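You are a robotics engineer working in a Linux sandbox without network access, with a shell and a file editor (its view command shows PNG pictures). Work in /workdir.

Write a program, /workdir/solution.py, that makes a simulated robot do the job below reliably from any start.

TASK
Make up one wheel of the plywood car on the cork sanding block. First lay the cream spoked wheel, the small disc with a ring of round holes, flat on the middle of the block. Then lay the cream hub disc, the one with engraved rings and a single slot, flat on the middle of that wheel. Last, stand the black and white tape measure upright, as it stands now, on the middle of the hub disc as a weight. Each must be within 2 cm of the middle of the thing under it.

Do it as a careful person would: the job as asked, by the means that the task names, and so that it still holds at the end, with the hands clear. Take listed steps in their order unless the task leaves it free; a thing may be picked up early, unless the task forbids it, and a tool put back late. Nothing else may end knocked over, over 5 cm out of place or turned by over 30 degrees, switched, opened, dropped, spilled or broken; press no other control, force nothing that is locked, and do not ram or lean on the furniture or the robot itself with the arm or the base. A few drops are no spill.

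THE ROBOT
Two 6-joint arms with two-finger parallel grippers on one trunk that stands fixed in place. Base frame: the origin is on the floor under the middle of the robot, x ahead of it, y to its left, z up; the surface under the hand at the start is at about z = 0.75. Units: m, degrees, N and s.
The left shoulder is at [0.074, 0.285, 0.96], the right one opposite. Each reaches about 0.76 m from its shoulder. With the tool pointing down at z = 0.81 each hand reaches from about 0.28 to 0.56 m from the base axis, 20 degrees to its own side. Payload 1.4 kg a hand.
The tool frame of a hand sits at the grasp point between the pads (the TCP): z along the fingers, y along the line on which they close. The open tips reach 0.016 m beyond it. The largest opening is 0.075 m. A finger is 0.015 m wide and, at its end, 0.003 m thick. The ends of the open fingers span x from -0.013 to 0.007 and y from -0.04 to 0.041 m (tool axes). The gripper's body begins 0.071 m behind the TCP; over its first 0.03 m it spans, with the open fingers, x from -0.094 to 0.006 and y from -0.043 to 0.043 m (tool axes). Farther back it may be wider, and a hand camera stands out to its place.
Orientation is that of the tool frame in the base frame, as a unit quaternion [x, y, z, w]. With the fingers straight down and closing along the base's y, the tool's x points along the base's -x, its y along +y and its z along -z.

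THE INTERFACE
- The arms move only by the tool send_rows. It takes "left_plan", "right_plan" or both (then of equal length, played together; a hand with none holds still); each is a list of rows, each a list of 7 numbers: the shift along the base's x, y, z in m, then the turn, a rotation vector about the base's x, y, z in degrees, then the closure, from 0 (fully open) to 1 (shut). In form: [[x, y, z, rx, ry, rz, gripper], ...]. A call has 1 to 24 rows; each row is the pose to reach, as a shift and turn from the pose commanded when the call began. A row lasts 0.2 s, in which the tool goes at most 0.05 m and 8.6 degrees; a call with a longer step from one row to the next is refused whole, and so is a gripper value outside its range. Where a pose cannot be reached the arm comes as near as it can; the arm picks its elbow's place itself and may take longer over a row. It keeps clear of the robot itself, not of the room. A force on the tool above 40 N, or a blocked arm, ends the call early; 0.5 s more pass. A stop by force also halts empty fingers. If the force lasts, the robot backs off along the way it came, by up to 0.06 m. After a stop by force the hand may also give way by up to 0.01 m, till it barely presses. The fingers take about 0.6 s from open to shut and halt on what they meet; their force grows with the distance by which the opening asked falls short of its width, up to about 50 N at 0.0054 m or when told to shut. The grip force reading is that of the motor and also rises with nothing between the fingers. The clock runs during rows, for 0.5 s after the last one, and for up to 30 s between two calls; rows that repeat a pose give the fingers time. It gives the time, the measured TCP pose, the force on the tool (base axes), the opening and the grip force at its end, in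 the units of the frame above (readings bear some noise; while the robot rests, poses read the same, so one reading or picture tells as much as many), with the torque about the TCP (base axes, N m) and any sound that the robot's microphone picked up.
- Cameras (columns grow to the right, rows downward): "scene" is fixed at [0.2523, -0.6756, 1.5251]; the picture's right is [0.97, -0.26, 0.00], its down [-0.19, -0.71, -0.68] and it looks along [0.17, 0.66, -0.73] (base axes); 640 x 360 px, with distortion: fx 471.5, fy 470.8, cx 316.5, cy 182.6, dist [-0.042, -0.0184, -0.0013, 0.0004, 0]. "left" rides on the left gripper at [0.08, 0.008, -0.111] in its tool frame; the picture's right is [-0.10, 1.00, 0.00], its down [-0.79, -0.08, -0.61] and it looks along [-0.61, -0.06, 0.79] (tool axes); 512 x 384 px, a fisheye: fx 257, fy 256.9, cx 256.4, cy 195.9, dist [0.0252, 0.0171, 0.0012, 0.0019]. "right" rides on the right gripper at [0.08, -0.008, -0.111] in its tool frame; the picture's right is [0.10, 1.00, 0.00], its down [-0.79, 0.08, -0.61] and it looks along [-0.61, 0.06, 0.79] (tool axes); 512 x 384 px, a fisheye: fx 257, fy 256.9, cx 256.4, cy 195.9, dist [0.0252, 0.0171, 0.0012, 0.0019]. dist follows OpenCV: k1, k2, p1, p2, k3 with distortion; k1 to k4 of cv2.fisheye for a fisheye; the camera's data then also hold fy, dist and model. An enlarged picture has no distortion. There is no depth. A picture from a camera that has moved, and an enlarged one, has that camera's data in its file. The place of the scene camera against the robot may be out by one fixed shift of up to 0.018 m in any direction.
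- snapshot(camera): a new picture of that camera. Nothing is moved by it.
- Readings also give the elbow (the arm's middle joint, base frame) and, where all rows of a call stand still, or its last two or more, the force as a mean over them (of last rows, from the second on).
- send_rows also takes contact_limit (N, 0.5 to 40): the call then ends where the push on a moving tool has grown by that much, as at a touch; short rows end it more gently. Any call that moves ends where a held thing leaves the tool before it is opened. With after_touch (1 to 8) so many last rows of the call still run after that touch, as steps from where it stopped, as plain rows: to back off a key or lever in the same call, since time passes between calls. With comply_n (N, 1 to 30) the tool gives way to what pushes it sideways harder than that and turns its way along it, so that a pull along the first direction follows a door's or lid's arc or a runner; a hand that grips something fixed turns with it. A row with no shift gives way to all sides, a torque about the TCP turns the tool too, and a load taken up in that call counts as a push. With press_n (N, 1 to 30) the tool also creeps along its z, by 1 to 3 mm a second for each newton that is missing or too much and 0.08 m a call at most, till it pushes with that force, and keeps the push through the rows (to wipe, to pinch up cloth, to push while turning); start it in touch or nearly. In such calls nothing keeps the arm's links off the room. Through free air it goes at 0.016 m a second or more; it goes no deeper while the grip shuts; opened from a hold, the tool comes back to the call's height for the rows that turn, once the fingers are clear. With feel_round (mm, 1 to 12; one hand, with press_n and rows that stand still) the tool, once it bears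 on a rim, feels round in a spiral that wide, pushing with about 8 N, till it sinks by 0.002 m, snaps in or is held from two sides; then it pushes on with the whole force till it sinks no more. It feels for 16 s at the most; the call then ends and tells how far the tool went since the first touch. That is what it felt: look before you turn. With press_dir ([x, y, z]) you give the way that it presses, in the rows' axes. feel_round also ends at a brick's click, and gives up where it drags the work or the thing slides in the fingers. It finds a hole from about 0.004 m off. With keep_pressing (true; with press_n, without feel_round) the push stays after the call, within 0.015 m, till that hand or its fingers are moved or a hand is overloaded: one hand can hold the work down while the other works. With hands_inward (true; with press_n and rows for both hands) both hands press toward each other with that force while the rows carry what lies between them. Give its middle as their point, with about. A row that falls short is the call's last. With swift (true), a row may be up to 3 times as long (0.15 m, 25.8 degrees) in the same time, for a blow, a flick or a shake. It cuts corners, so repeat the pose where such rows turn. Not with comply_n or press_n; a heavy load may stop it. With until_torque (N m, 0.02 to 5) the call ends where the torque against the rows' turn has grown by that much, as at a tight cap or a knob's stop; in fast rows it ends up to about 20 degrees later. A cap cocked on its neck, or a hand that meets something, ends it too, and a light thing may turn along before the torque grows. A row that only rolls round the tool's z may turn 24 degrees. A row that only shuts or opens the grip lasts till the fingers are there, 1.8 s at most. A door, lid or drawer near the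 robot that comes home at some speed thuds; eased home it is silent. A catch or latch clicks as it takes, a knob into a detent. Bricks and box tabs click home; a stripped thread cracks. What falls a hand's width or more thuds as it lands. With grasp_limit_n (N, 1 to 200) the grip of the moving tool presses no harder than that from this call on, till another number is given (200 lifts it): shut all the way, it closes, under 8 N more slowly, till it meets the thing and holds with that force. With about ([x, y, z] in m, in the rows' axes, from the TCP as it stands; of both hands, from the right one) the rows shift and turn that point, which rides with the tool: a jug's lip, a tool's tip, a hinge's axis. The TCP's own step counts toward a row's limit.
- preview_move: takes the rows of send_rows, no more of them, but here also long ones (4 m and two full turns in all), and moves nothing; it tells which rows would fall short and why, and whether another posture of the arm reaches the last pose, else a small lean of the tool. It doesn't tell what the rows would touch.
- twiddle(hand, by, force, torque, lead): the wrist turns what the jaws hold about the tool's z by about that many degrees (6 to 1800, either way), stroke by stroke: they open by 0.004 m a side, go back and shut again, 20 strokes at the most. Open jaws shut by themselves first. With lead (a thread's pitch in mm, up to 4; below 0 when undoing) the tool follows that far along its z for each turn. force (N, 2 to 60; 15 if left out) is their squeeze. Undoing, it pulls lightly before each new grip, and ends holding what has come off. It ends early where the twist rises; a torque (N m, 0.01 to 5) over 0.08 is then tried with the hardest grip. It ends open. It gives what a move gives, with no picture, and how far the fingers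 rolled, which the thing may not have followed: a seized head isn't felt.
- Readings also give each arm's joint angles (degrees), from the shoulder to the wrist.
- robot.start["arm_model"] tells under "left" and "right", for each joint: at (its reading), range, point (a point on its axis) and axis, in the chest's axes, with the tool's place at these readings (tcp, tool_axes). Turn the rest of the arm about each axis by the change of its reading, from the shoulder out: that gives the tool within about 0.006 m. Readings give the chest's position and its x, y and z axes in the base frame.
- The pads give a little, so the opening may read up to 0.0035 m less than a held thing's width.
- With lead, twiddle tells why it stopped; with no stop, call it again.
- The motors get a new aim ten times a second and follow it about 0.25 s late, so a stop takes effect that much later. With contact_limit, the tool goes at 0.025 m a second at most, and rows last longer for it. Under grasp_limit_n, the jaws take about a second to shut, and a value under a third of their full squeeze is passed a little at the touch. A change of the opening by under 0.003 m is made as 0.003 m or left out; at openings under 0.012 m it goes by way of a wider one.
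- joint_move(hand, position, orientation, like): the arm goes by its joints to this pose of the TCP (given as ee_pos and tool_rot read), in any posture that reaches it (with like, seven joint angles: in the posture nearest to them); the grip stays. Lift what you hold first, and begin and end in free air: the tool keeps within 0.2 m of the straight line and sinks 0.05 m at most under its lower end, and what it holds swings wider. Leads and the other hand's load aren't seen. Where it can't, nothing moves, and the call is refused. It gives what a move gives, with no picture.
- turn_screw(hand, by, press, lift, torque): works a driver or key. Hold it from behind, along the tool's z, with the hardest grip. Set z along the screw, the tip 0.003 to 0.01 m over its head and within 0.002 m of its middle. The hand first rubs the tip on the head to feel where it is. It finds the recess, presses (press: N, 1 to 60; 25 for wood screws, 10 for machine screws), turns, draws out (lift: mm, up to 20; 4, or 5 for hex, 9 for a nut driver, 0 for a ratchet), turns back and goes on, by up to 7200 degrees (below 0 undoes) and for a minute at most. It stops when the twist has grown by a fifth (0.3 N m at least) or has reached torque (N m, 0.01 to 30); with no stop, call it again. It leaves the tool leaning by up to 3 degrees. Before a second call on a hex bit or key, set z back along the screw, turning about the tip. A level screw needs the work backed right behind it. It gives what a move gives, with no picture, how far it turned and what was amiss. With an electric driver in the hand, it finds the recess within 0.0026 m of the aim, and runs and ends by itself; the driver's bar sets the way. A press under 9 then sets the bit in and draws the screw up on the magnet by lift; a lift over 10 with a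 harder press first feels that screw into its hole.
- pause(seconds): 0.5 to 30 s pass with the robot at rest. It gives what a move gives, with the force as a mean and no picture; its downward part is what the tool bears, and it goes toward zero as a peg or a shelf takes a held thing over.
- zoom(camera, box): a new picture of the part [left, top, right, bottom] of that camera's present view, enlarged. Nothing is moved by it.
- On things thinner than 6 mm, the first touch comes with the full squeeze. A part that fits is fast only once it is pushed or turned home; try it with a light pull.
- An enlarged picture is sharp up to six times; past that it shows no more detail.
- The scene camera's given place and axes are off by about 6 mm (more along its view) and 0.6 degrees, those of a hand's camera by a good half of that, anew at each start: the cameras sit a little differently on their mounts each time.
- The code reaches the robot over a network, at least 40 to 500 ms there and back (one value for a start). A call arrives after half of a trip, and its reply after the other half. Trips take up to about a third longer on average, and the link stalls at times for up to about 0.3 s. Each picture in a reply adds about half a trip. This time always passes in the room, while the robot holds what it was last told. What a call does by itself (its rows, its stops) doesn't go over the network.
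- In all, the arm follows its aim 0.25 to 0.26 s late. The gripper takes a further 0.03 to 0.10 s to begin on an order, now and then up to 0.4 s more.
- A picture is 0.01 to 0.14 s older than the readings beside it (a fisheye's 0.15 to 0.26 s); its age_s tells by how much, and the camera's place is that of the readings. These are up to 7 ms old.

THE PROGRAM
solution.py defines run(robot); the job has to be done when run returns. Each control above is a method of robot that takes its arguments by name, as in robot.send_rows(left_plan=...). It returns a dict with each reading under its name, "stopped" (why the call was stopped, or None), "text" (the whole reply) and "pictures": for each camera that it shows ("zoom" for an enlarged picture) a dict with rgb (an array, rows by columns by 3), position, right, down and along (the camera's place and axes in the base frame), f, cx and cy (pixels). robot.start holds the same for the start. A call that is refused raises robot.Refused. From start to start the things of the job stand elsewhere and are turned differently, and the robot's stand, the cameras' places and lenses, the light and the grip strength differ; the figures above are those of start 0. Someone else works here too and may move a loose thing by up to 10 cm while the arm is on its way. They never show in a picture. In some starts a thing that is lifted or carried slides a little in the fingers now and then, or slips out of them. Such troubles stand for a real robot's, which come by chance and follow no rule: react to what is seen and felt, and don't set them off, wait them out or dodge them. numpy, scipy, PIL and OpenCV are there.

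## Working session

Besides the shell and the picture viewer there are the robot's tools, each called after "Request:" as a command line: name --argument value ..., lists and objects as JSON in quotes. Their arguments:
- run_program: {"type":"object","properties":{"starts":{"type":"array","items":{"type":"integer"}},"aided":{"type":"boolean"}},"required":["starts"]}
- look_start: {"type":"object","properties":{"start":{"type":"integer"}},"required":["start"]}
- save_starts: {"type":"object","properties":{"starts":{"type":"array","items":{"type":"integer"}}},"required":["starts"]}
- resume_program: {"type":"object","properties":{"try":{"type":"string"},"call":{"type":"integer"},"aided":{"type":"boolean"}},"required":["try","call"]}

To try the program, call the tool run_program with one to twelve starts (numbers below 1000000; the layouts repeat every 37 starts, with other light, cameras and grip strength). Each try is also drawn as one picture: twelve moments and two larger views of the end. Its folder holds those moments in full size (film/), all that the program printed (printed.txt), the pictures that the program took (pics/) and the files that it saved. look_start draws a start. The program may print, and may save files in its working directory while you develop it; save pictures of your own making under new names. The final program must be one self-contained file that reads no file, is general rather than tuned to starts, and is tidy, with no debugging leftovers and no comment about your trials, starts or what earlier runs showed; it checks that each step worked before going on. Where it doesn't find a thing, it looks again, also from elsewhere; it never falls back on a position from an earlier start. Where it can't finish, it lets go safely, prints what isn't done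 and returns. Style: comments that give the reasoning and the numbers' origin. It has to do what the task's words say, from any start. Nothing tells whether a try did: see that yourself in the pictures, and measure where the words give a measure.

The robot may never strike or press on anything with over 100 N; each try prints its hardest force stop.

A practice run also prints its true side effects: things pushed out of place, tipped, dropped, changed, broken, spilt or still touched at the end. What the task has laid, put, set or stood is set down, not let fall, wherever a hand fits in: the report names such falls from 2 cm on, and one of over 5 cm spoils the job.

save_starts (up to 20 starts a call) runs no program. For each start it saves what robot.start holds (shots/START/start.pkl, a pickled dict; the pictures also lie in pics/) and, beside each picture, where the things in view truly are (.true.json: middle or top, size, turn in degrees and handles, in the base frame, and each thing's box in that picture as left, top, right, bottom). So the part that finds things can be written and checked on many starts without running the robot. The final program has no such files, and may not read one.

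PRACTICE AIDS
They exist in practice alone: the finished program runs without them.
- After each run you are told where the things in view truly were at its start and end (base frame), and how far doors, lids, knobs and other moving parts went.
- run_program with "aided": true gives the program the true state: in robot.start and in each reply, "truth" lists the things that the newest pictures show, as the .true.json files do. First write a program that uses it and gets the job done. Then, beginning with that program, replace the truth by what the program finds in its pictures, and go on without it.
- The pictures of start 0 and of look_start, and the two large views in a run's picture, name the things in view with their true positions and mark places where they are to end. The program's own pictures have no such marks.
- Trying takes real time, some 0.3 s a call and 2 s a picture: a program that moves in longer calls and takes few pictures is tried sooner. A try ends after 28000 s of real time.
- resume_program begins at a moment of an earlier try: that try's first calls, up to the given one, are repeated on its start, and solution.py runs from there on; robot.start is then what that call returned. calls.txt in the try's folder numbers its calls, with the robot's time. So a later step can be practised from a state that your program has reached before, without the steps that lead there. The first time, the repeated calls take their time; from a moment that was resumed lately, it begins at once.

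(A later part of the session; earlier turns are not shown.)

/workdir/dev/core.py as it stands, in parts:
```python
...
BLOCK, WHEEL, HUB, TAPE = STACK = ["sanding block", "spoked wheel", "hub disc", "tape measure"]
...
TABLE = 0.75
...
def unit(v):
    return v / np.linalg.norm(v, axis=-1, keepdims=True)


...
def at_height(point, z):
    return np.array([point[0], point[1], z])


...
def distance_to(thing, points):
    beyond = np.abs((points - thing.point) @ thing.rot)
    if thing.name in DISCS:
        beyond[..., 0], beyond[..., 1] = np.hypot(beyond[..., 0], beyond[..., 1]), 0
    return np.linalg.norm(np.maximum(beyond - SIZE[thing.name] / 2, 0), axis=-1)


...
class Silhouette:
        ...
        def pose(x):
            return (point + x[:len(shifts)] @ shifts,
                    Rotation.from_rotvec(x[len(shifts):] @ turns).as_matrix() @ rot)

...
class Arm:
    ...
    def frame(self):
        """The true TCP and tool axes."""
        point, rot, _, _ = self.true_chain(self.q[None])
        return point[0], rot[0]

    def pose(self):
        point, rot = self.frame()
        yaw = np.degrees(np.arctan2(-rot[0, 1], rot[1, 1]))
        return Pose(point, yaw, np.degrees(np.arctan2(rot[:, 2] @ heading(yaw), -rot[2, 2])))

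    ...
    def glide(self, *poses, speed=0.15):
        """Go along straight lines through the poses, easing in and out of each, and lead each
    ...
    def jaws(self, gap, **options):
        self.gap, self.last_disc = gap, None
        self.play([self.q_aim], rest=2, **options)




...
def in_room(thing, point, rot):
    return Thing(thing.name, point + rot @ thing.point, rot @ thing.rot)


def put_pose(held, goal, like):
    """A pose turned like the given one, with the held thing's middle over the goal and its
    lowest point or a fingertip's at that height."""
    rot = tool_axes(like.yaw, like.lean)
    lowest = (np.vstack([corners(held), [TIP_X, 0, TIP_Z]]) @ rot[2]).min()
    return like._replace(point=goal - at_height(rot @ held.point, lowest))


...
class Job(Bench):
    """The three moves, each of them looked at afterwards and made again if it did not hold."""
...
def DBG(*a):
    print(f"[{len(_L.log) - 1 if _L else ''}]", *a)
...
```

```bash
cd /workdir && cat > dev/inject_edge.py <<'E'

# ==== DEV ONLY: drop each disc twice over the block's edge
_run2 = run
def run(robot):
    rng = np.random.default_rng(int(abs(robot.start["left_ee_pos"][0]) * 1e5))
    left = {WHEEL: 2, HUB: 2, TAPE: 0}
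    o = Job.set_down
    def set_down(s, arm, goal, put):
        name = arm.held.name
        if left[name] and goal[2] > TABLE + 0.02:
            left[name] -= 1
            here = in_room(arm.held, *arm.frame()).point
            d, block = rng.uniform(0.001, 0.014), s.things[BLOCK]
            way = unit(at_height(here - goal, 0))
            spot = next(p for p in (goal + t * way for t in np.arange(0, 0.1, 0.001)) if distance_to(block, at_height(p, block.point[2])) > d)
            p = put_pose(arm.held, spot, put)
            arm.glide(p._replace(point=at_height(p.point, arm.pose().point[2])), speed=0.07)
            arm.jaws(0.04); arm.jaws(0)
            t = [x for x in arm.reply.get("truth", []) if x["name"] == name]
            DBG("DROP", name, round(d * 1000), [(np.round((np.array(x["centre"]) - spot * [1, 1, 0]) * 1000), x["tilt"]) for x in t])
        o(s, arm, goal, put)
    Job.set_down = set_down
    try: _run2(robot)
    finally: Job.set_down = o
E
cat dev/core.py dev/inject_edge.py > solution.py
```

```text
(no output)
```

Request:
run_program --starts '[236,237,238,239,240,241]' --aided true

```text
start 236: the program ran to its end; ended at 428 s after 325 calls; force stops 0; side effects: none; picture: runs/024_start236/film.png
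truly, at the start (base frame, m): spoked wheel middle [0.499, -0.056, 0.751], turned -7.0 degrees; sanding block middle [0.38, -0.095, 0.765], turned 155.0 degrees; hub disc middle [0.473, 0.012, 0.751], turned -150.0 degrees; tape measure middle [0.487, 0.282, 0.783], turned 0.0 degrees; side panel middle [0.585, 0.14, 0.807], turned 18.0 degrees; axle bar middle [0.58, -0.2, 0.751], turned -90.0 degrees; windscreen frame middle [0.585, 0.169, 0.789], turned 108.0 degrees; side panel middle [0.58, 0.156, 0.757], turned 18.0 degrees; dashboard middle [0.566, 0.091, 0.751], turned -109.0 degrees; floor plate middle [0.597, -0.049, 0.754], turned -123.0 degrees; wing mirror middle [0.566, 0.239, 0.751], turned 40.0 degrees; seat side middle [0.592, -0.026, 0.751], turned -68.0 degrees; bulkhead middle [0.608, 0.148, 0.78], turned 108.0 degrees; console rib middle [0.59, 0.09, 0.751], turned -99.0 degrees; rear bumper middle [0.579, -0.3, 0.751], turned -90.0 degrees; wing mirror middle [0.605, 0.01, 0.751], turned -116.0 degrees
truly, at the end (base frame, m): spoked wheel middle [0.358, -0.152, 0.781], turned 121.0 degrees; sanding block middle [0.358, -0.15, 0.765], turned 156.0 degrees; hub disc middle [0.285, -0.109, 0.751], turned 32.0 degrees; tape measure middle [0.487, 0.282, 0.783], turned 0.0 degrees; axle bar middle [0.58, -0.2, 0.751], turned -90.0 degrees; seat side middle [0.592, -0.026, 0.751], turned -68.0 degrees; floor plate middle [0.597, -0.049, 0.754], turned -123.0 degrees; instruction sheet middle [0.525, 0.565, 0.75], its own corners [[0.415, 0.631, 0.75], [0.425, 0.484, 0.751], [0.635, 0.499, 0.75], [0.625, 0.646, 0.75]], 100% lying open; dashboard middle [0.566, 0.091, 0.751], turned -109.0 degrees; wing mirror middle [0.605, 0.01, 0.751], turned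 -116.0 degrees; spent plywood sheet middle [0.57, 0.375, 0.751], turned 7.0 degrees; rear bumper middle [0.579, -0.3, 0.751], turned -90.0 degrees; nose panel middle [0.631, -0.2, 0.751], turned -90.0 degrees; console rib middle [0.59, 0.09, 0.751], turned -99.0 degrees; axle bar middle [0.624, 0.048, 0.751], turned -102.0 degrees; cross brace middle [0.649, -0.009, 0.753], turned -105.0 degrees
ub disc has slipped out of the fingers
Trouble: row 5 steps farther than a row can; nothing moved
Trouble: row 7 steps farther than a row can; nothing moved
Trouble: row 7 steps farther than a row can; nothing moved
Trouble: row 7 steps farther than a row can; nothing moved
Trouble: row 7 steps farther than a row can; nothing moved
Trouble: row 7 steps farther than a row can; nothing moved
The hub disc is NOT in its place on the spoked wheel.
The tape measure is NOT in its place on the hub disc.

start 237: the program ran to its end; ended at 402 s after 308 calls; force stops 0; side effects: none; picture: runs/024_start237/film.png
truly, at the start (base frame, m): spoked wheel middle [0.375, -0.069, 0.751], turned 121.0 degrees; sanding block middle [0.374, 0.064, 0.765], turned -147.0 degrees; hub disc middle [0.506, -0.013, 0.751], turned -3.0 degrees; tape measure middle [0.468, 0.23, 0.783], turned 0.0 degrees; wing mirror middle [0.566, 0.239, 0.751], turned 40.0 degrees; side panel middle [0.585, 0.14, 0.807], turned 18.0 degrees; windscreen frame middle [0.585, 0.168, 0.789], turned 108.0 degrees; spent plywood sheet middle [0.57, 0.375, 0.751], turned 7.0 degrees; steering wheel middle [0.588, 0.154, 0.771], turned 108.0 degrees; side panel middle [0.58, 0.156, 0.757], turned 18.0 degrees; axle bar middle [0.58, -0.2, 0.751], turned -90.0 degrees; bulkhead middle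 [0.608, 0.148, 0.78], turned 108.0 degrees; belly plate middle [0.622, 0.223, 0.751], turned -78.0 degrees; boot lid middle [0.629, 0.229, 0.757], turned -74.0 degrees; bonnet middle [0.628, 0.218, 0.76], turned -89.0 degrees; floor plate middle [0.597, -0.049, 0.754], turned -123.0 degrees
truly, at the end (base frame, m): spoked wheel middle [0.374, 0.064, 0.781], turned 93.0 degrees; sanding block middle [0.374, 0.064, 0.765], turned -147.0 degrees; hub disc middle [0.372, 0.062, 0.784], turned -2.0 degrees; tape measure middle [0.372, 0.065, 0.819], turned 0.0 degrees; display base middle [0.505, -0.555, 0.756], turned -90.0 degrees; instruction sheet middle [0.525, 0.565, 0.75], its own corners [[0.415, 0.631, 0.75], [0.426, 0.484, 0.751], [0.635, 0.498, 0.75], [0.625, 0.646, 0.75]], 100% lying open; spent plywood sheet middle [0.57, 0.375, 0.751], turned 7.0 degrees; wing mirror middle [0.566, 0.239, 0.751], turned 40.0 degrees; axle bar middle [0.58, -0.2, 0.751], turned -90.0 degrees; windscreen frame middle [0.585, 0.168, 0.789], turned 108.0 degrees; side panel middle [0.585, 0.14, 0.807], turned 18.0 degrees; side panel middle [0.58, 0.156, 0.757], turned 18.0 degrees
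Trouble: the spoked wheel has slipped out of the fingers
Trouble: the spoked wheel has slipped out of the fingers
Trouble: the hub disc has slipped out of the fingers
Trouble: the hub disc has slipped out of the fingers

start 238: the program ran to its end; ended at 435 s after 334 calls; force stops 0; side effects: none; picture: runs/024_start238/film.png
truly, at the start (base frame, m): spoked wheel middle [0.472, -0.124, 0.751], turned 98.0 degrees; sanding block middle [0.367, 0.005, 0.765], turned -174.0 degrees; hub disc middle [0.443, 0.123, 0.751], turned -88.0 degrees; tape measure middle [0.374, 0.249, 0.783], turned 0.0 degrees; display base middle [0.505, -0.555, 0.756], turned -90.0 degrees; side panel middle [0.585, 0.14, 0.807], turned 18.0 degrees; windscreen frame middle [0.585, 0.168, 0.789], turned 108.0 degrees; dashboard middle [0.566, 0.091, 0.751], turned -109.0 degrees; side panel middle [0.58, 0.156, 0.757], turned 18.0 degrees; steering wheel middle [0.588, 0.154, 0.771], turned 108.0 degrees; wing mirror middle [0.566, 0.239, 0.751], turned 40.0 degrees; bulkhead middle [0.608, 0.148, 0.78], turned 108.0 degrees; console rib middle [0.59, 0.09, 0.751], turned -99.0 degrees; rear bumper middle [0.579, -0.3, 0.751], turned -90.0 degrees; front bumper middle [0.609, -0.36, 0.751], turned -90.0 degrees; belly plate middle [0.622, 0.223, 0.751], turned -78.0 degrees
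truly, at the end (base frame, m): spoked wheel middle [0.366, 0.001, 0.781], turned -98.0 degrees; sanding block middle [0.367, 0.005, 0.765], turned -174.0 degrees; hub disc middle [0.365, 0.001, 0.784], turned 94.0 degrees; tape measure middle [0.365, 0.001, 0.819], turned 1.0 degrees; display base middle [0.505, -0.555, 0.756], turned -90.0 degrees; instruction sheet middle [0.525, 0.565, 0.75], its own corners [[0.415, 0.631, 0.75], [0.426, 0.484, 0.751], [0.635, 0.498, 0.75], [0.625, 0.646, 0.75]], 100% lying open; spent plywood sheet middle [0.57, 0.375, 0.751], turned 7.0 degrees; wing mirror middle [0.566, 0.239, 0.751], turned 40.0 degrees; axle bar middle [0.58, -0.2, 0.751], turned -90.0 degrees; windscreen frame middle [0.585, 0.168, 0.789], turned 108.0 degrees; side panel middle [0.585, 0.14, 0.807], turned 18.0 degrees
Trouble: the spoked wheel has slipped out of the fingers
Trouble: the spoked wheel has slipped out of the fingers
Trouble: the hub disc has slipped out of the fingers
Trouble: the hub disc has slipped out of the fingers

start 239: the program ran to its end; ended at 489 s after 337 calls; force stops 0; side effects: none; picture: runs/024_start239/film.png
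truly, at the start (base frame, m): spoked wheel middle [0.393, -0.039, 0.751], turned -94.0 degrees; sanding block middle [0.402, 0.061, 0.765], turned 158.0 degrees; hub disc middle [0.484, 0.05, 0.751], turned -158.0 degrees; tape measure middle [0.365, 0.189, 0.783], turned 0.0 degrees; side panel middle [0.585, 0.14, 0.807], turned 18.0 degrees; windscreen frame middle [0.585, 0.168, 0.789], turned 108.0 degrees; wing mirror middle [0.566, 0.239, 0.751], turned 40.0 degrees; side panel middle [0.58, 0.156, 0.757], turned 18.0 degrees; steering wheel middle [0.588, 0.154, 0.771], turned 108.0 degrees; dashboard middle [0.566, 0.091, 0.751], turned -109.0 degrees; bulkhead middle [0.608, 0.148, 0.78], turned 108.0 degrees; console rib middle [0.59, 0.09, 0.751], turned -99.0 degrees; seat side middle [0.592, -0.026, 0.751], turned -68.0 degrees; floor plate middle [0.597, -0.049, 0.754], turned -123.0 degrees; belly plate middle [0.622, 0.223, 0.751], turned -78.0 degrees; bonnet middle [0.628, 0.218, 0.76], turned -89.0 degrees
truly, at the end (base frame, m): spoked wheel middle [0.402, 0.06, 0.781], turned -96.0 degrees; sanding block middle [0.402, 0.061, 0.765], turned 158.0 degrees; hub disc middle [0.4, 0.06, 0.784], turned 172.0 degrees; tape measure middle [0.399, 0.062, 0.819], turned 8.0 degrees; display base middle [0.505, -0.555, 0.756], turned -90.0 degrees; instruction sheet middle [0.525, 0.565, 0.75], its own corners [[0.415, 0.631, 0.75], [0.426, 0.484, 0.751], [0.635, 0.498, 0.75], [0.625, 0.646, 0.75]], 100% lying open; spent plywood sheet middle [0.57, 0.375, 0.751], turned 7.0 degrees; rear bumper middle [0.579, -0.3, 0.751], turned -90.0 degrees; front bumper middle [0.609, -0.36, 0.751], turned -90.0 degrees; wing mirror middle [0.566, 0.239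, 0.751], turned 40.0 degrees; axle bar middle [0.58, -0.2, 0.751], turned -90.0 degrees; windscreen frame middle [0.585, 0.168, 0.789], turned 108.0 degrees; side panel middle [0.585, 0.14, 0.807], turned 18.0 degrees; side panel middle [0.58, 0.156, 0.757], turned 18.0 degrees; belly plate middle [0.622, 0.223, 0.751], turned -78.0 degrees; boot lid middle [0.629, 0.229, 0.757], turned -74.0 degrees
Trouble: the spoked wheel has slipped out of the fingers
Trouble: the spoked wheel has slipped out of the fingers
Trouble: the hub disc has slipped out of the fingers
Trouble: the hub disc has slipped out of the fingers

start 240: the program ran to its end; ended at 407 s after 313 calls; force stops 0; side effects: none; picture: runs/024_start240/film.png
truly, at the start (base frame, m): spoked wheel middle [0.5, -0.234, 0.751], turned 60.0 degrees; sanding block middle [0.386, -0.084, 0.765], turned -50.0 degrees; hub disc middle [0.546, -0.169, 0.751], turned -51.0 degrees; tape measure middle [0.374, 0.018, 0.783], turned 0.0 degrees; axle bar middle [0.58, -0.25, 0.751], turned -90.0 degrees; rear bumper middle [0.579, -0.35, 0.751], turned -90.0 degrees; side panel middle [0.585, 0.09, 0.807], turned 18.0 degrees; dashboard middle [0.566, 0.041, 0.751], turned -109.0 degrees; windscreen frame middle [0.585, 0.119, 0.789], turned 108.0 degrees; side panel middle [0.58, 0.106, 0.757], turned 18.0 degrees; steering wheel middle [0.588, 0.105, 0.771], turned 108.0 degrees; nose panel middle [0.631, -0.25, 0.751], turned -90.0 degrees; floor plate middle [0.597, -0.099, 0.754], turned -123.0 degrees; console rib middle [0.59, 0.04, 0.751], turned -99.0 degrees; seat side middle [0.592, -0.076, 0.751], turned -68.0 degrees; front bumper middle [0.61, -0.41, 0.751],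 turned -90.0 degrees
truly, at the end (base frame, m): spoked wheel middle [0.387, -0.088, 0.781], turned -73.0 degrees; sanding block middle [0.387, -0.085, 0.765], turned -50.0 degrees; hub disc middle [0.386, -0.089, 0.784], turned -26.0 degrees; tape measure middle [0.389, -0.087, 0.819], turned 0.0 degrees; display base middle [0.505, -0.605, 0.756], turned -90.0 degrees; spent plywood sheet middle [0.57, 0.325, 0.751], turned 7.0 degrees; rear bumper middle [0.579, -0.35, 0.751], turned -90.0 degrees; front bumper middle [0.61, -0.41, 0.751], turned -90.0 degrees; axle bar middle [0.58, -0.25, 0.751], turned -90.0 degrees; wing mirror middle [0.566, 0.189, 0.751], turned 40.0 degrees; nose panel middle [0.631, -0.25, 0.751], turned -90.0 degrees
Trouble: the spoked wheel has slipped out of the fingers
Trouble: the spoked wheel has slipped out of the fingers
Trouble: the hub disc has slipped out of the fingers
Trouble: the hub disc has slipped out of the fingers

start 241: the program ran to its end; ended at 419 s after 333 calls; force stops 0; side effects: none; picture: runs/024_start241/film.png
truly, at the start (base frame, m): spoked wheel middle [0.536, -0.087, 0.751], turned -30.0 degrees; sanding block middle [0.369, -0.056, 0.765], turned -63.0 degrees; hub disc middle [0.469, -0.037, 0.751], turned -175.0 degrees; tape measure middle [0.418, 0.086, 0.783], turned 0.0 degrees; side panel middle [0.585, 0.09, 0.807], turned 18.0 degrees; windscreen frame middle [0.585, 0.118, 0.789], turned 108.0 degrees; side panel middle [0.58, 0.106, 0.757], turned 18.0 degrees; steering wheel middle [0.588, 0.104, 0.771], turned 108.0 degrees; dashboard middle [0.566, 0.041, 0.751], turned -109.0 degrees; bulkhead middle [0.608, 0.098, 0.78], turned 108.0 degrees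; floor plate middle [0.597, -0.099, 0.754], turned -123.0 degrees; seat side middle [0.592, -0.076, 0.751], turned -68.0 degrees; axle bar middle [0.58, -0.25, 0.751], turned -90.0 degrees; console rib middle [0.59, 0.04, 0.751], turned -99.0 degrees; spent plywood sheet middle [0.57, 0.325, 0.751], turned 7.0 degrees; belly plate middle [0.622, 0.173, 0.751], turned -78.0 degrees
truly, at the end (base frame, m): spoked wheel middle [0.368, -0.058, 0.781], turned -56.0 degrees; sanding block middle [0.369, -0.056, 0.765], turned -63.0 degrees; hub disc middle [0.368, -0.057, 0.784], turned -165.0 degrees; tape measure middle [0.369, -0.058, 0.819], turned 0.0 degrees; display base middle [0.505, -0.605, 0.756], turned -90.0 degrees; rear bumper middle [0.579, -0.35, 0.751], turned -90.0 degrees; spent plywood sheet middle [0.57, 0.325, 0.751], turned 7.0 degrees; front bumper middle [0.609, -0.41, 0.751], turned -90.0 degrees; axle bar middle [0.58, -0.25, 0.751], turned -90.0 degrees; wing mirror middle [0.566, 0.189, 0.751], turned 40.0 degrees; nose panel middle [0.631, -0.25, 0.751], turned -90.0 degrees
Trouble: the spoked wheel has slipped out of the fingers
Trouble: the spoked wheel has slipped out of the fingers
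Trouble: the hub disc has slipped out of the fingers
Trouble: the hub disc has slipped out of the fingers
```

```bash
cd /workdir && tail -40 runs/024_start236/out.txt && cat src/c_arm.py
```

```text
[261] disc right hub disc raw [390.6 -71.2 753.5] 0.28 cal [390.7 -71.2 753.4] 0.26 True
[262] disc right spoked wheel raw [ 356.9 -151.   782.4] 0.1 cal [ 356.8 -151.   782.5] 0.09 True
[262]  review 1 [ 1.2 -1.2 16. ] tilt 0.1 cream 0
[265] solid right sanding block [ 355.2 -148.   765. ] 156 0.81
[266] disc right hub disc raw [390.1 -69.9 753.7] 0.29 cal [390.1 -69.9 753.7] 0.28 True
[266]  grip right 0.1 [390.6 -69.  766.7] 60 0
[271] disc right hub disc raw [389.7 -70.3 753.5] 0.26 cal [389.9 -70.2 753.4] 0.23 True
[279]   touch miss along, across, up [ 0.6  0.1 -0.4] tool [ 1.6 -0.1 14.1] roll -0.14 F [-1.5, -1.0, 4.6]
[280]   width 0.0295
[280]  put [ 356.  -146.5  799. ] 60 0.1
[280]   routes [1.  2.  2.1 3.1 3.9 4.9]
[282]   held hub disc moved [-0.3  1.1 -0. ] at [387.5 -69.6 799.1] tilt 0.4 0.0295 False
[285] solid right sanding block [ 354.4 -148.4  765. ] 155 0.71
[286] disc right spoked wheel raw [ 355.4 -150.5  783.1] 0.18 cal [ 355.5 -150.5  783.1] 0.16 True
[289] DROP hub disc 10 [(array([-13.,   5., 751.]), 0)]
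Trouble: the hub disc has slipped out of the fingers
[291] STEP hub disc arm costs [37. 34.] t 398.5
[294] solid right sanding block [ 356.1 -151.6  765. ] 156 0.77
[295] disc right hub disc raw [ 283.9 -109.   754. ] 0.66 cal [ 284.  -109.   753.9] 0.64 True
[296] disc right spoked wheel raw [ 357.3 -152.5  782.2] 0.16 cal [ 357.3 -152.5  782.3] 0.15 True
[296]  review 1 [ 1.2 -0.9 15.8] tilt 0.2 cream 0
[299] solid right sanding block [ 356.5 -148.9  765. ] 156 0.78
[300] disc right hub disc raw [ 282.8 -107.5  755.2] 0.59 cal [ 282.8 -107.5  755.2] 0.59 False
[300]  grip right 6.2 [ 278.1 -105.7  768.7] -20 35
[304] solid right sanding block [ 355.7 -150.4  765. ] -26 0.71
[305] disc right hub disc raw [ 282.8 -106.9  754.8] 0.22 cal [ 283.3 -106.7  754.2] 0.12 True
Trouble: row 5 steps farther than a row can; nothing moved
[312] STEP hub disc arm costs [10.9 14.3] t 423.0
Trouble: row 7 steps farther than a row can; nothing moved
[312] STEP hub disc arm costs [10.9 14.3] t 423.0
Trouble: row 7 steps farther than a row can; nothing moved
[312] STEP hub disc arm costs [10.9 14.3] t 423.0
Trouble: row 7 steps farther than a row can; nothing moved
[312] STEP hub disc arm costs [10.9 14.3] t 423.0
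Trouble: row 7 steps farther than a row can; nothing moved
[312] STEP hub disc arm costs [10.9 14.3] t 423.0
Trouble: row 7 steps farther than a row can; nothing moved
The spoked wheel is in its place on the sanding block.
The hub disc is NOT in its place on the spoked wheel.
The tape measure is NOT in its place on the hub disc.


# ---------------------------------------------------------------------------- an arm

Sighting = namedtuple("Sighting", "q place rot middle normal height blur spot")


class Arm:
    """One arm: its kinematics, its calibration, and moves to true poses."""

    JOINTS = [0, 1, 3, 4, 5, 6]  # the third of the seven readings is a dummy
    # How far each joint at least trails its command through friction (three quarters of
    # the usual lag, so that adding it never overshoots).
    LAG = np.radians([0.14, 0.6, 0.3, 0.22, 0.1, 0.15])
    STIFFNESS = np.array([80, 80, 80, 30, 10, 10])  # N m a radian, from the sag under a load
    # Expected size of the errors: joint zeros (mostly at the wrist), a shift of the whole
    # arm, and the turn and shift of the camera on its mount.
    SPREAD = np.r_[np.radians([0.7, 0.7, 0.7, 4, 4, 4]), [0.007] * 3,
                   np.radians([0.4] * 3), [0.003] * 3]

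    def __init__(self, robot, side):
        self.robot, self.side, self.outward = robot, side, 1 if side == "left" else -1
        start = robot.start
        model, chest = start["arm_model"][side], np.array(start["chest position"])
        self.q_model = np.radians(model["at"])[self.JOINTS]
        self.pivots = np.array(model["point"])[self.JOINTS] + chest
        self.axes = unit(np.array(model["axis"])[self.JOINTS])
        self.tcp = np.array(model["tcp"]) + chest
        self.tool = Rotation.from_matrix(np.array(model["tool_axes"]).T).as_matrix()
        # Keep 3 degrees off the joints' ends, and the elbow bent: a straight arm is unsteady.
        self.limits = np.radians(np.array(model["range"])[self.JOINTS] + [3, -3])
        self.limits[2, 0] = np.radians(28)
        self.neutral = self.q_model * [0, 1, 1, 1, 1, 0]
        self.errors = np.zeros(len(self.SPREAD))
        self.sightings, self.tip_rays, self.last_disc = [], None, None
        self.gap, self.held = OPENING, None  # the held thing is kept in the tool frame
        self.note(start)
        self.q_aim, self.at_rest = self.q.copy(), True
        self.first_view = View(start["pictures"][side], self)

    # -- kinematics

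    def chain(self, q):
        """TCP, tool axes, Jacobian and joint places for rows of joint angles."""
        rot, shift = np.tile(np.eye(3), (len(q), 1, 1)), np.zeros((len(q), 3))
        axes, pivots = [], []
        for axis, pivot, angle in zip(self.axes, self.pivots, (q - self.q_model).T):
            axes.append(rot @ axis)
            pivots.append(rot @ pivot + shift)
            rot = rot @ Rotation.from_rotvec(np.outer(angle, axis)).as_matrix()
            shift = pivots[-1] - rot @ pivot
        point = rot @ self.tcp + shift
        axes, pivots = np.stack(axes, 1), np.stack(pivots, 1)
        jacobian = np.concatenate([np.cross(axes, point[:, None] - pivots), axes], 2)
        return point, rot @ self.tool, jacobian.transpose(0, 2, 1), pivots

    def true_chain(self, q, errors=None):
        """The same with the calibration; it leaves the TCP's start place nearly as read."""
        errors = self.errors if errors is None else errors
        point, rot, jacobian, pivots = self.chain(np.vstack([q, self.q_model]) + errors[:6])
        shift = errors[6:9] + self.tcp - point[-1]
        return point[:-1] + shift, rot[:-1], jacobian[:-1], pivots[:-1] + shift

    def solve(self, points, rots, chain, seed=None):
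        """Joint angles for rows of poses, and by how much each is missed. Place goes before
        turn: a degree counts as about a millimetre."""
        q = np.tile(self.neutral if seed is None else seed, (len(points), 1))
        low, high = self.limits.T if seed is None else (seed - 0.1, seed + 0.1)
        weights = np.array([1, 1, 1, 0.05, 0.05, 0.05])
        for _ in range(40):
            point, rot, jacobian, _ = chain(q)
            turn = Rotation.from_matrix(rots @ rot.transpose(0, 2, 1)).as_rotvec()
            miss, jacobian = np.c_[points - point, turn] * weights, jacobian * weights[:, None]
            if np.abs(miss).max() < 1e-6:
                break
            # Damped by the miss, or it would swing about where a pose is out of reach.
            damping = (2e-5 + 0.2 * np.linalg.norm(miss[:, :3], axis=1))[:, None, None] * np.eye(6)
            for _ in range(3):  # a joint that would pass its end stays, and the others make up for it
                back = jacobian.transpose(0, 2, 1)
                step = np.linalg.solve(back @ jacobian + damping, back @ miss[..., None])[..., 0]
                jacobian = jacobian * ~(((q <= low) & (step < 0)) | ((q >= high) & (step > 0)))[:, None]
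            step /= np.maximum(1, np.abs(step).max(1, keepdims=True) / 0.3)
            q = np.clip(q + step, low, high)
        return q, np.abs(miss).max(1)

    def joints_for(self, poses):
        points, yaws, leans = (np.array(column, float) for column in zip(*poses))
        return self.solve(points, tool_axes(yaws, leans), self.true_chain)

    def frame(self):
        """The true TCP and tool axes."""
        point, rot, _, _ = self.true_chain(self.q[None])
        return point[0], rot[0]

    def pose(self):
        point, rot = self.frame()
        yaw = np.degrees(np.arctan2(-rot[0, 1], rot[1, 1]))
        return Pose(point, yaw, np.degrees(np.arctan2(rot[:, 2] @ heading(yaw), -rot[2, 2])))

    def note(self, reply):
        """Take in the readings; the pose is read more finely than the joint angles are."""
        self.reply = reply
        rot = Rotation.from_quat(reply[self.side + "_tool_rot"]).as_matrix()
        seed = np.radians(reply[self.side + "_joint angles"])[self.JOINTS]
        point = np.array(reply[self.side + "_ee_pos"])
        self.q = self.solve(point[None], rot[None], self.chain, seed)[0][0]
        self.width = reply[self.side + "_gripper_width"]

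    # -- calibration

    def mounted(self, picture):
        """The picture's camera in the tool frame, as read."""
        point, rot, _, _ = self.chain(self.q[None])
        return rot[0].T @ (picture["position"] - point[0]), rot[0].T @ camera_axes(picture)

    def cameras(self, q, places, rots, errors=None):
        """True places and axes of the camera for rows of joint angles and read mounts."""
        errors = self.errors if errors is None else errors
        point, rot, _, _ = self.true_chain(q, errors)
        mount = Rotation.from_rotvec(errors[9:12]).as_matrix()
        return point + turned(rot, places + errors[12:15]), rot @ mount @ rots

    def outlook(self):
        """The camera as it stands now, for aiming an enlarged picture."""
        view = copy.copy(self.first_view)
        view.q = self.q
        return view

    def learn(self, disc, height):
        """Calibrate on a disc whose top lies level at that height."""
        distance = np.linalg.norm(disc.middle)
        slant = np.linalg.norm(np.cross(disc.middle / distance, disc.facing))
        # An outline gives the tilt to about 0.12 degrees at 0.16 m and a slant of 30 degrees.
        blur = np.radians(0.12) * max(1, distance / 0.16 * 0.5 / max(slant, 0.05))
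        self.sightings.append(Sighting(disc.view.q, *disc.view.mount, disc.middle, disc.facing,
                                       height, blur, len(self.sightings)))
        self.calibrate()
        last, self.last_disc = self.last_disc, disc
        if last and last.name == disc.name and apart(last.thing().point, disc.thing().point) < 0.008:
            self.sightings[-1] = self.sightings[-1]._replace(spot=self.sightings[-2].spot)
            self.calibrate()  # it has not been moved, so the two sightings must agree

    def calibrate(self):
        """Fit the errors so that the discs seen lie level, each at its height and in one
        place, and so that the fingertips are where the camera sees them."""
        spots = sorted({s.spot for s in self.sightings})
        if spots:
            q, places, rots, middles, normals, heights, blur, spot = (
                np.array(column) for column in zip(*self.sightings))
            member = np.equal.outer(spot, spots).astype(float)

        def misfit(scaled):
            errors, parts = scaled * self.SPREAD, [scaled]
            if self.tip_rays is not None:
                place, rays, pads = self.tip_rays
                rays = Rotation.from_rotvec(errors[9:12]).apply(rays)
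                parts.append(np.cross(pads - place - errors[12:15], rays).ravel() / 1e-4)
            if spots:
                place, rot = self.cameras(q, places, rots, errors)
                seen = place + turned(rot, middles)
                means = member.T @ seen / member.sum(0)[:, None]
                # The joints' play leaves some 0.6 mm that no calibration takes up.
                parts += [(seen - member @ means)[:, :2].ravel() / 6e-4,
                          (seen[:, 2] - heights) / 6e-4,
                          (turned(rot, normals)[:, :2] / blur[:, None]).ravel()]
            return np.concatenate(parts)

        fit = least_squares(misfit, self.errors / self.SPREAD, loss="soft_l1", f_scale=3)
        self.errors = fit.x * self.SPREAD

    # -- moves

    def play(self, aims, rest=1, **options):
        """Send the arm through rows of joint angles, as shifts and turns of the tool."""
        path, self.at_rest = [self.q_aim], False
        for aim in aims:
            point, rot, _, _ = self.chain(np.array([path[-1], aim]))
            turn = np.degrees(Rotation.from_matrix(rot[1] @ rot[0].T).magnitude())
            # A row may go 0.05 m and 8.6 degrees; leave room for the curve between two aims.
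            count = int(max(np.linalg.norm(point[1] - point[0]) / 0.042, turn / 7)) + 1
            path += list(np.linspace(path[-1], aim, count + 1)[1:])
        path += [path[-1]] * rest
        for first in range(0, len(path) - 1, 20):  # 20 rows keep a call's turn under 180 degrees
            part = np.array(path[first:first + 21])
            point, rot, _, _ = self.chain(part)
            turns = Rotation.from_matrix(rot[1:] @ rot[0].T).as_rotvec(degrees=True)
            rows = np.c_[point[1:] - point[0], turns, np.full(len(turns), 1 - self.gap / OPENING)]
            self.note(self.robot.send_rows(**{self.side + "_plan": rows.tolist()}, **options))
            if self.reply["stopped"]:
                self.q_aim = self.q.copy()  # after a stop the command lies about at the tool
                raise Trouble(f"the {self.side} arm {self.reply['stopped']}")
            self.q_aim = part[-1]

    def glide(self, *poses, speed=0.15):
        """Go along straight lines through the poses, easing in and out of each, and lead each
        joint by its lag in the direction in which it last turned."""
        steps, last = [], self.pose()
        for pose in poses:
            turn = np.hypot(pose.yaw - last.yaw, pose.lean - last.lean)
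            count = int(max(np.linalg.norm(pose.point - last.point) / (0.2 * speed), turn / 5)) + 2
            steps += between(last, pose, np.sin(np.linspace(0, np.pi / 2, count + 1)[1:]) ** 2)
            last = pose
        q, leads = self.joints_for(steps)[0], [np.zeros(6)]
        for change in np.diff(np.vstack([self.q, q]), axis=0):
            leads.append(np.clip(leads[-1] + change / np.radians(0.1), -1, 1))
        self.play(q + self.LAG * leads[1:] + self.sag(q))
        return q[-1]

    def come_to_rest(self):
        """The soft arm sways by a centimetre for a second or two after a move, far more than
        its motors read, so a picture is only good for measuring once they stand quite still."""
        for _ in range(3):
            if not self.at_rest:
                before = self.frame()[0]
                self.note(self.robot.pause(seconds=0.5))
                self.at_rest = np.linalg.norm(self.frame()[0] - before) < 0.0005

    def travel(self, pose):
        """Go to a high pose, rising clear of everything first."""
        here = self.pose()
        rise = [shifted(here, (SAFE - here.point[2]) * UP)] if here.point[2] < SAFE - 0.015 else []
        self.glide(*rise, pose)

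    def sag(self, q):
        """How far the joints give under the tape measure, which weighs about 2 N."""
        weight = 2.0 if self.held and self.held.name == TAPE else 0.0
        return self.chain(q)[2][:, 2] * weight / self.STIFFNESS

    def settle(self, pose, within=0.001, speed=0.15):
        """Go there, then work off what friction has left, joint by joint."""
        goal = self.glide(pose, speed=speed)
        point, rot, _, _ = self.true_chain(goal[None])
        sag = self.sag(goal[None])[0]
        for _ in range(6):
            now, axes = self.frame()
            turn = np.degrees(Rotation.from_matrix(axes @ rot[0].T).magnitude())
            if np.linalg.norm(now - point[0]) < within and turn < 500 * within:  # 0.5 degrees a mm
                break
            miss = goal - self.q
            way = np.sign(miss)
            pushed = goal + sag + way * np.maximum(way * (self.q_aim - sag - self.q), self.LAG)
            self.play([np.where(np.abs(miss) > np.radians(0.04), pushed, self.q_aim)])

    def sink(self, depth):
        """Put the command lower by that much; on a surface each mm presses with about 0.5 N."""
        point, rot, _, _ = self.true_chain(self.q_aim[None])
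        depths = np.linspace(0, depth, int(depth / 0.004) + 2)[1:]
        points = point - np.outer(depths, UP)
        self.play(self.solve(points, np.repeat(rot, len(points), 0), self.true_chain, self.q_aim)[0])

    def holds(self):
        return bool(self.held) and abs(self.width - SIZE[self.held.name][1]) < 0.006

    def jaws(self, gap, **options):
        self.gap, self.last_disc = gap, None
        self.play([self.q_aim], rest=2, **options)
```

```bash
cd /workdir && grep DROP runs/024_*/out.txt; tail -30 runs/024_start236/calls.txt | cut -c1-400; cat dev/inject_edge.py
```

```text
runs/024_start236/out.txt:[112] DROP spoked wheel 2 [(array([115., -69., 751.]), 180)]
runs/024_start236/out.txt:[165] DROP spoked wheel 9 [(array([ 52., -24., 751.]), 0)]
runs/024_start236/out.txt:[253] DROP hub disc 12 [(array([ 16.,  42., 751.]), 180)]
runs/024_start236/out.txt:[289] DROP hub disc 10 [(array([-13.,   5., 751.]), 0)]
runs/024_start237/out.txt:[74] DROP spoked wheel 10 [(array([ 12., -20., 751.]), 180)]
runs/024_start237/out.txt:[114] DROP spoked wheel 7 [(array([ 35., -66., 751.]), 0)]
runs/024_start237/out.txt:[186] DROP hub disc 5 [(array([ 28., -42., 751.]), 180)]
runs/024_start237/out.txt:[223] DROP hub disc 13 [(array([ 19., -39., 751.]), 0)]
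runs/024_start238/out.txt:[76] DROP spoked wheel 7 []
runs/024_start238/out.txt:[113] DROP spoked wheel 6 [(array([ 79.,   8., 751.]), 0)]
runs/024_start238/out.txt:[198] DROP hub disc 13 [(array([  8.,   1., 751.]), 180)]
runs/024_start238/out.txt:[244] DROP hub disc 7 [(array([ -6.,  30., 751.]), 0)]
runs/024_start239/out.txt:[74] DROP spoked wheel 2 []
runs/024_start239/out.txt:[107] DROP spoked wheel 7 [(array([-81.,  42., 751.]), 0)]
runs/024_start239/out.txt:[194] DROP hub disc 6 [(array([  4.,  37., 751.]), 180)]
runs/024_start239/out.txt:[231] DROP hub disc 2 [(array([ 23.,  57., 751.]), 0)]
runs/024_start240/out.txt:[71] DROP spoked wheel 5 [(array([-64., -56., 751.]), 180)]
runs/024_start240/out.txt:[109] DROP spoked wheel 5 [(array([-27.,   3., 751.]), 0)]
runs/024_start240/out.txt:[184] DROP hub disc 1 [(array([ 77.,  55., 751.]), 0)]
runs/024_start240/out.txt:[222] DROP hub disc 13 [(array([-12.,   6., 751.]), 180)]
runs/024_start241/out.txt:[80] DROP spoked wheel 9 [(array([-35.,  -5., 751.]), 180)]
runs/024_start241/out.txt:[114] DROP spoked wheel 3 [(array([ 44., -62., 751.]), 0)]
runs/024_start241/out.txt:[201] DROP hub disc 5 [(array([ 45.,  40., 751.]), 180)]
runs/024_start241/out.txt:[234] DROP hub disc 8 [(array([ 56.,  22., 751.]), 0)]
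283 386.3 s send_rows
284 387.5 s pause
285 387.6 s snapshot
286 388.1 s zoom
287 389.6 s send_rows
288 391.1 s send_rows
289 394.6 s send_rows
290 396.1 s send_rows
291 398.5 s send_rows
292 401.6 s send_rows
293 402.7 s pause
294 403.0 s snapshot
295 403.4 s zoom
296 403.8 s zoom
297 405.6 s send_rows
298 406.8 s pause
299 407.0 s snapshot
300 407.5 s zoom
301 412.4 s send_rows
302 414.1 s send_rows
303 415.3 s pause
304 415.4 s snapshot
305 415.9 s zoom
306 417.7 s send_rows
307 418.6 s send_rows
308 419.5 s send_rows
309 420.3 s send_rows
310 421.2 s send_rows
311 422.1 s send_rows
312 423.0 s send_rows

# ==== DEV ONLY: drop each disc twice over the block's edge
_run2 = run
def run(robot):
    rng = np.random.default_rng(int(abs(robot.start["left_ee_pos"][0]) * 1e5))
    left = {WHEEL: 2, HUB: 2, TAPE: 0}
    o = Job.set_down
    def set_down(s, arm, goal, put):
        name = arm.held.name
        if left[name] and goal[2] > TABLE + 0.02:
            left[name] -= 1
            here = in_room(arm.held, *arm.frame()).point
            d, block = rng.uniform(0.001, 0.014), s.things[BLOCK]
            way = unit(at_height(here - goal, 0))
            spot = next(p for p in (goal + t * way for t in np.arange(0, 0.1, 0.001)) if distance_to(block, at_height(p, block.point[2])) > d)
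            p = put_pose(arm.held, spot, put)
            arm.glide(p._replace(point=at_height(p.point, arm.pose().point[2])), speed=0.07)
            arm.jaws(0.04); arm.jaws(0)
            t = [x for x in arm.reply.get("truth", []) if x["name"] == name]
            DBG("DROP", name, round(d * 1000), [(np.round((np.array(x["centre"]) - spot * [1, 1, 0]) * 1000), x["tilt"]) for x in t])
        o(s, arm, goal, put)
    Job.set_down = set_down
    try: _run2(robot)
    finally: Job.set_down = o
```

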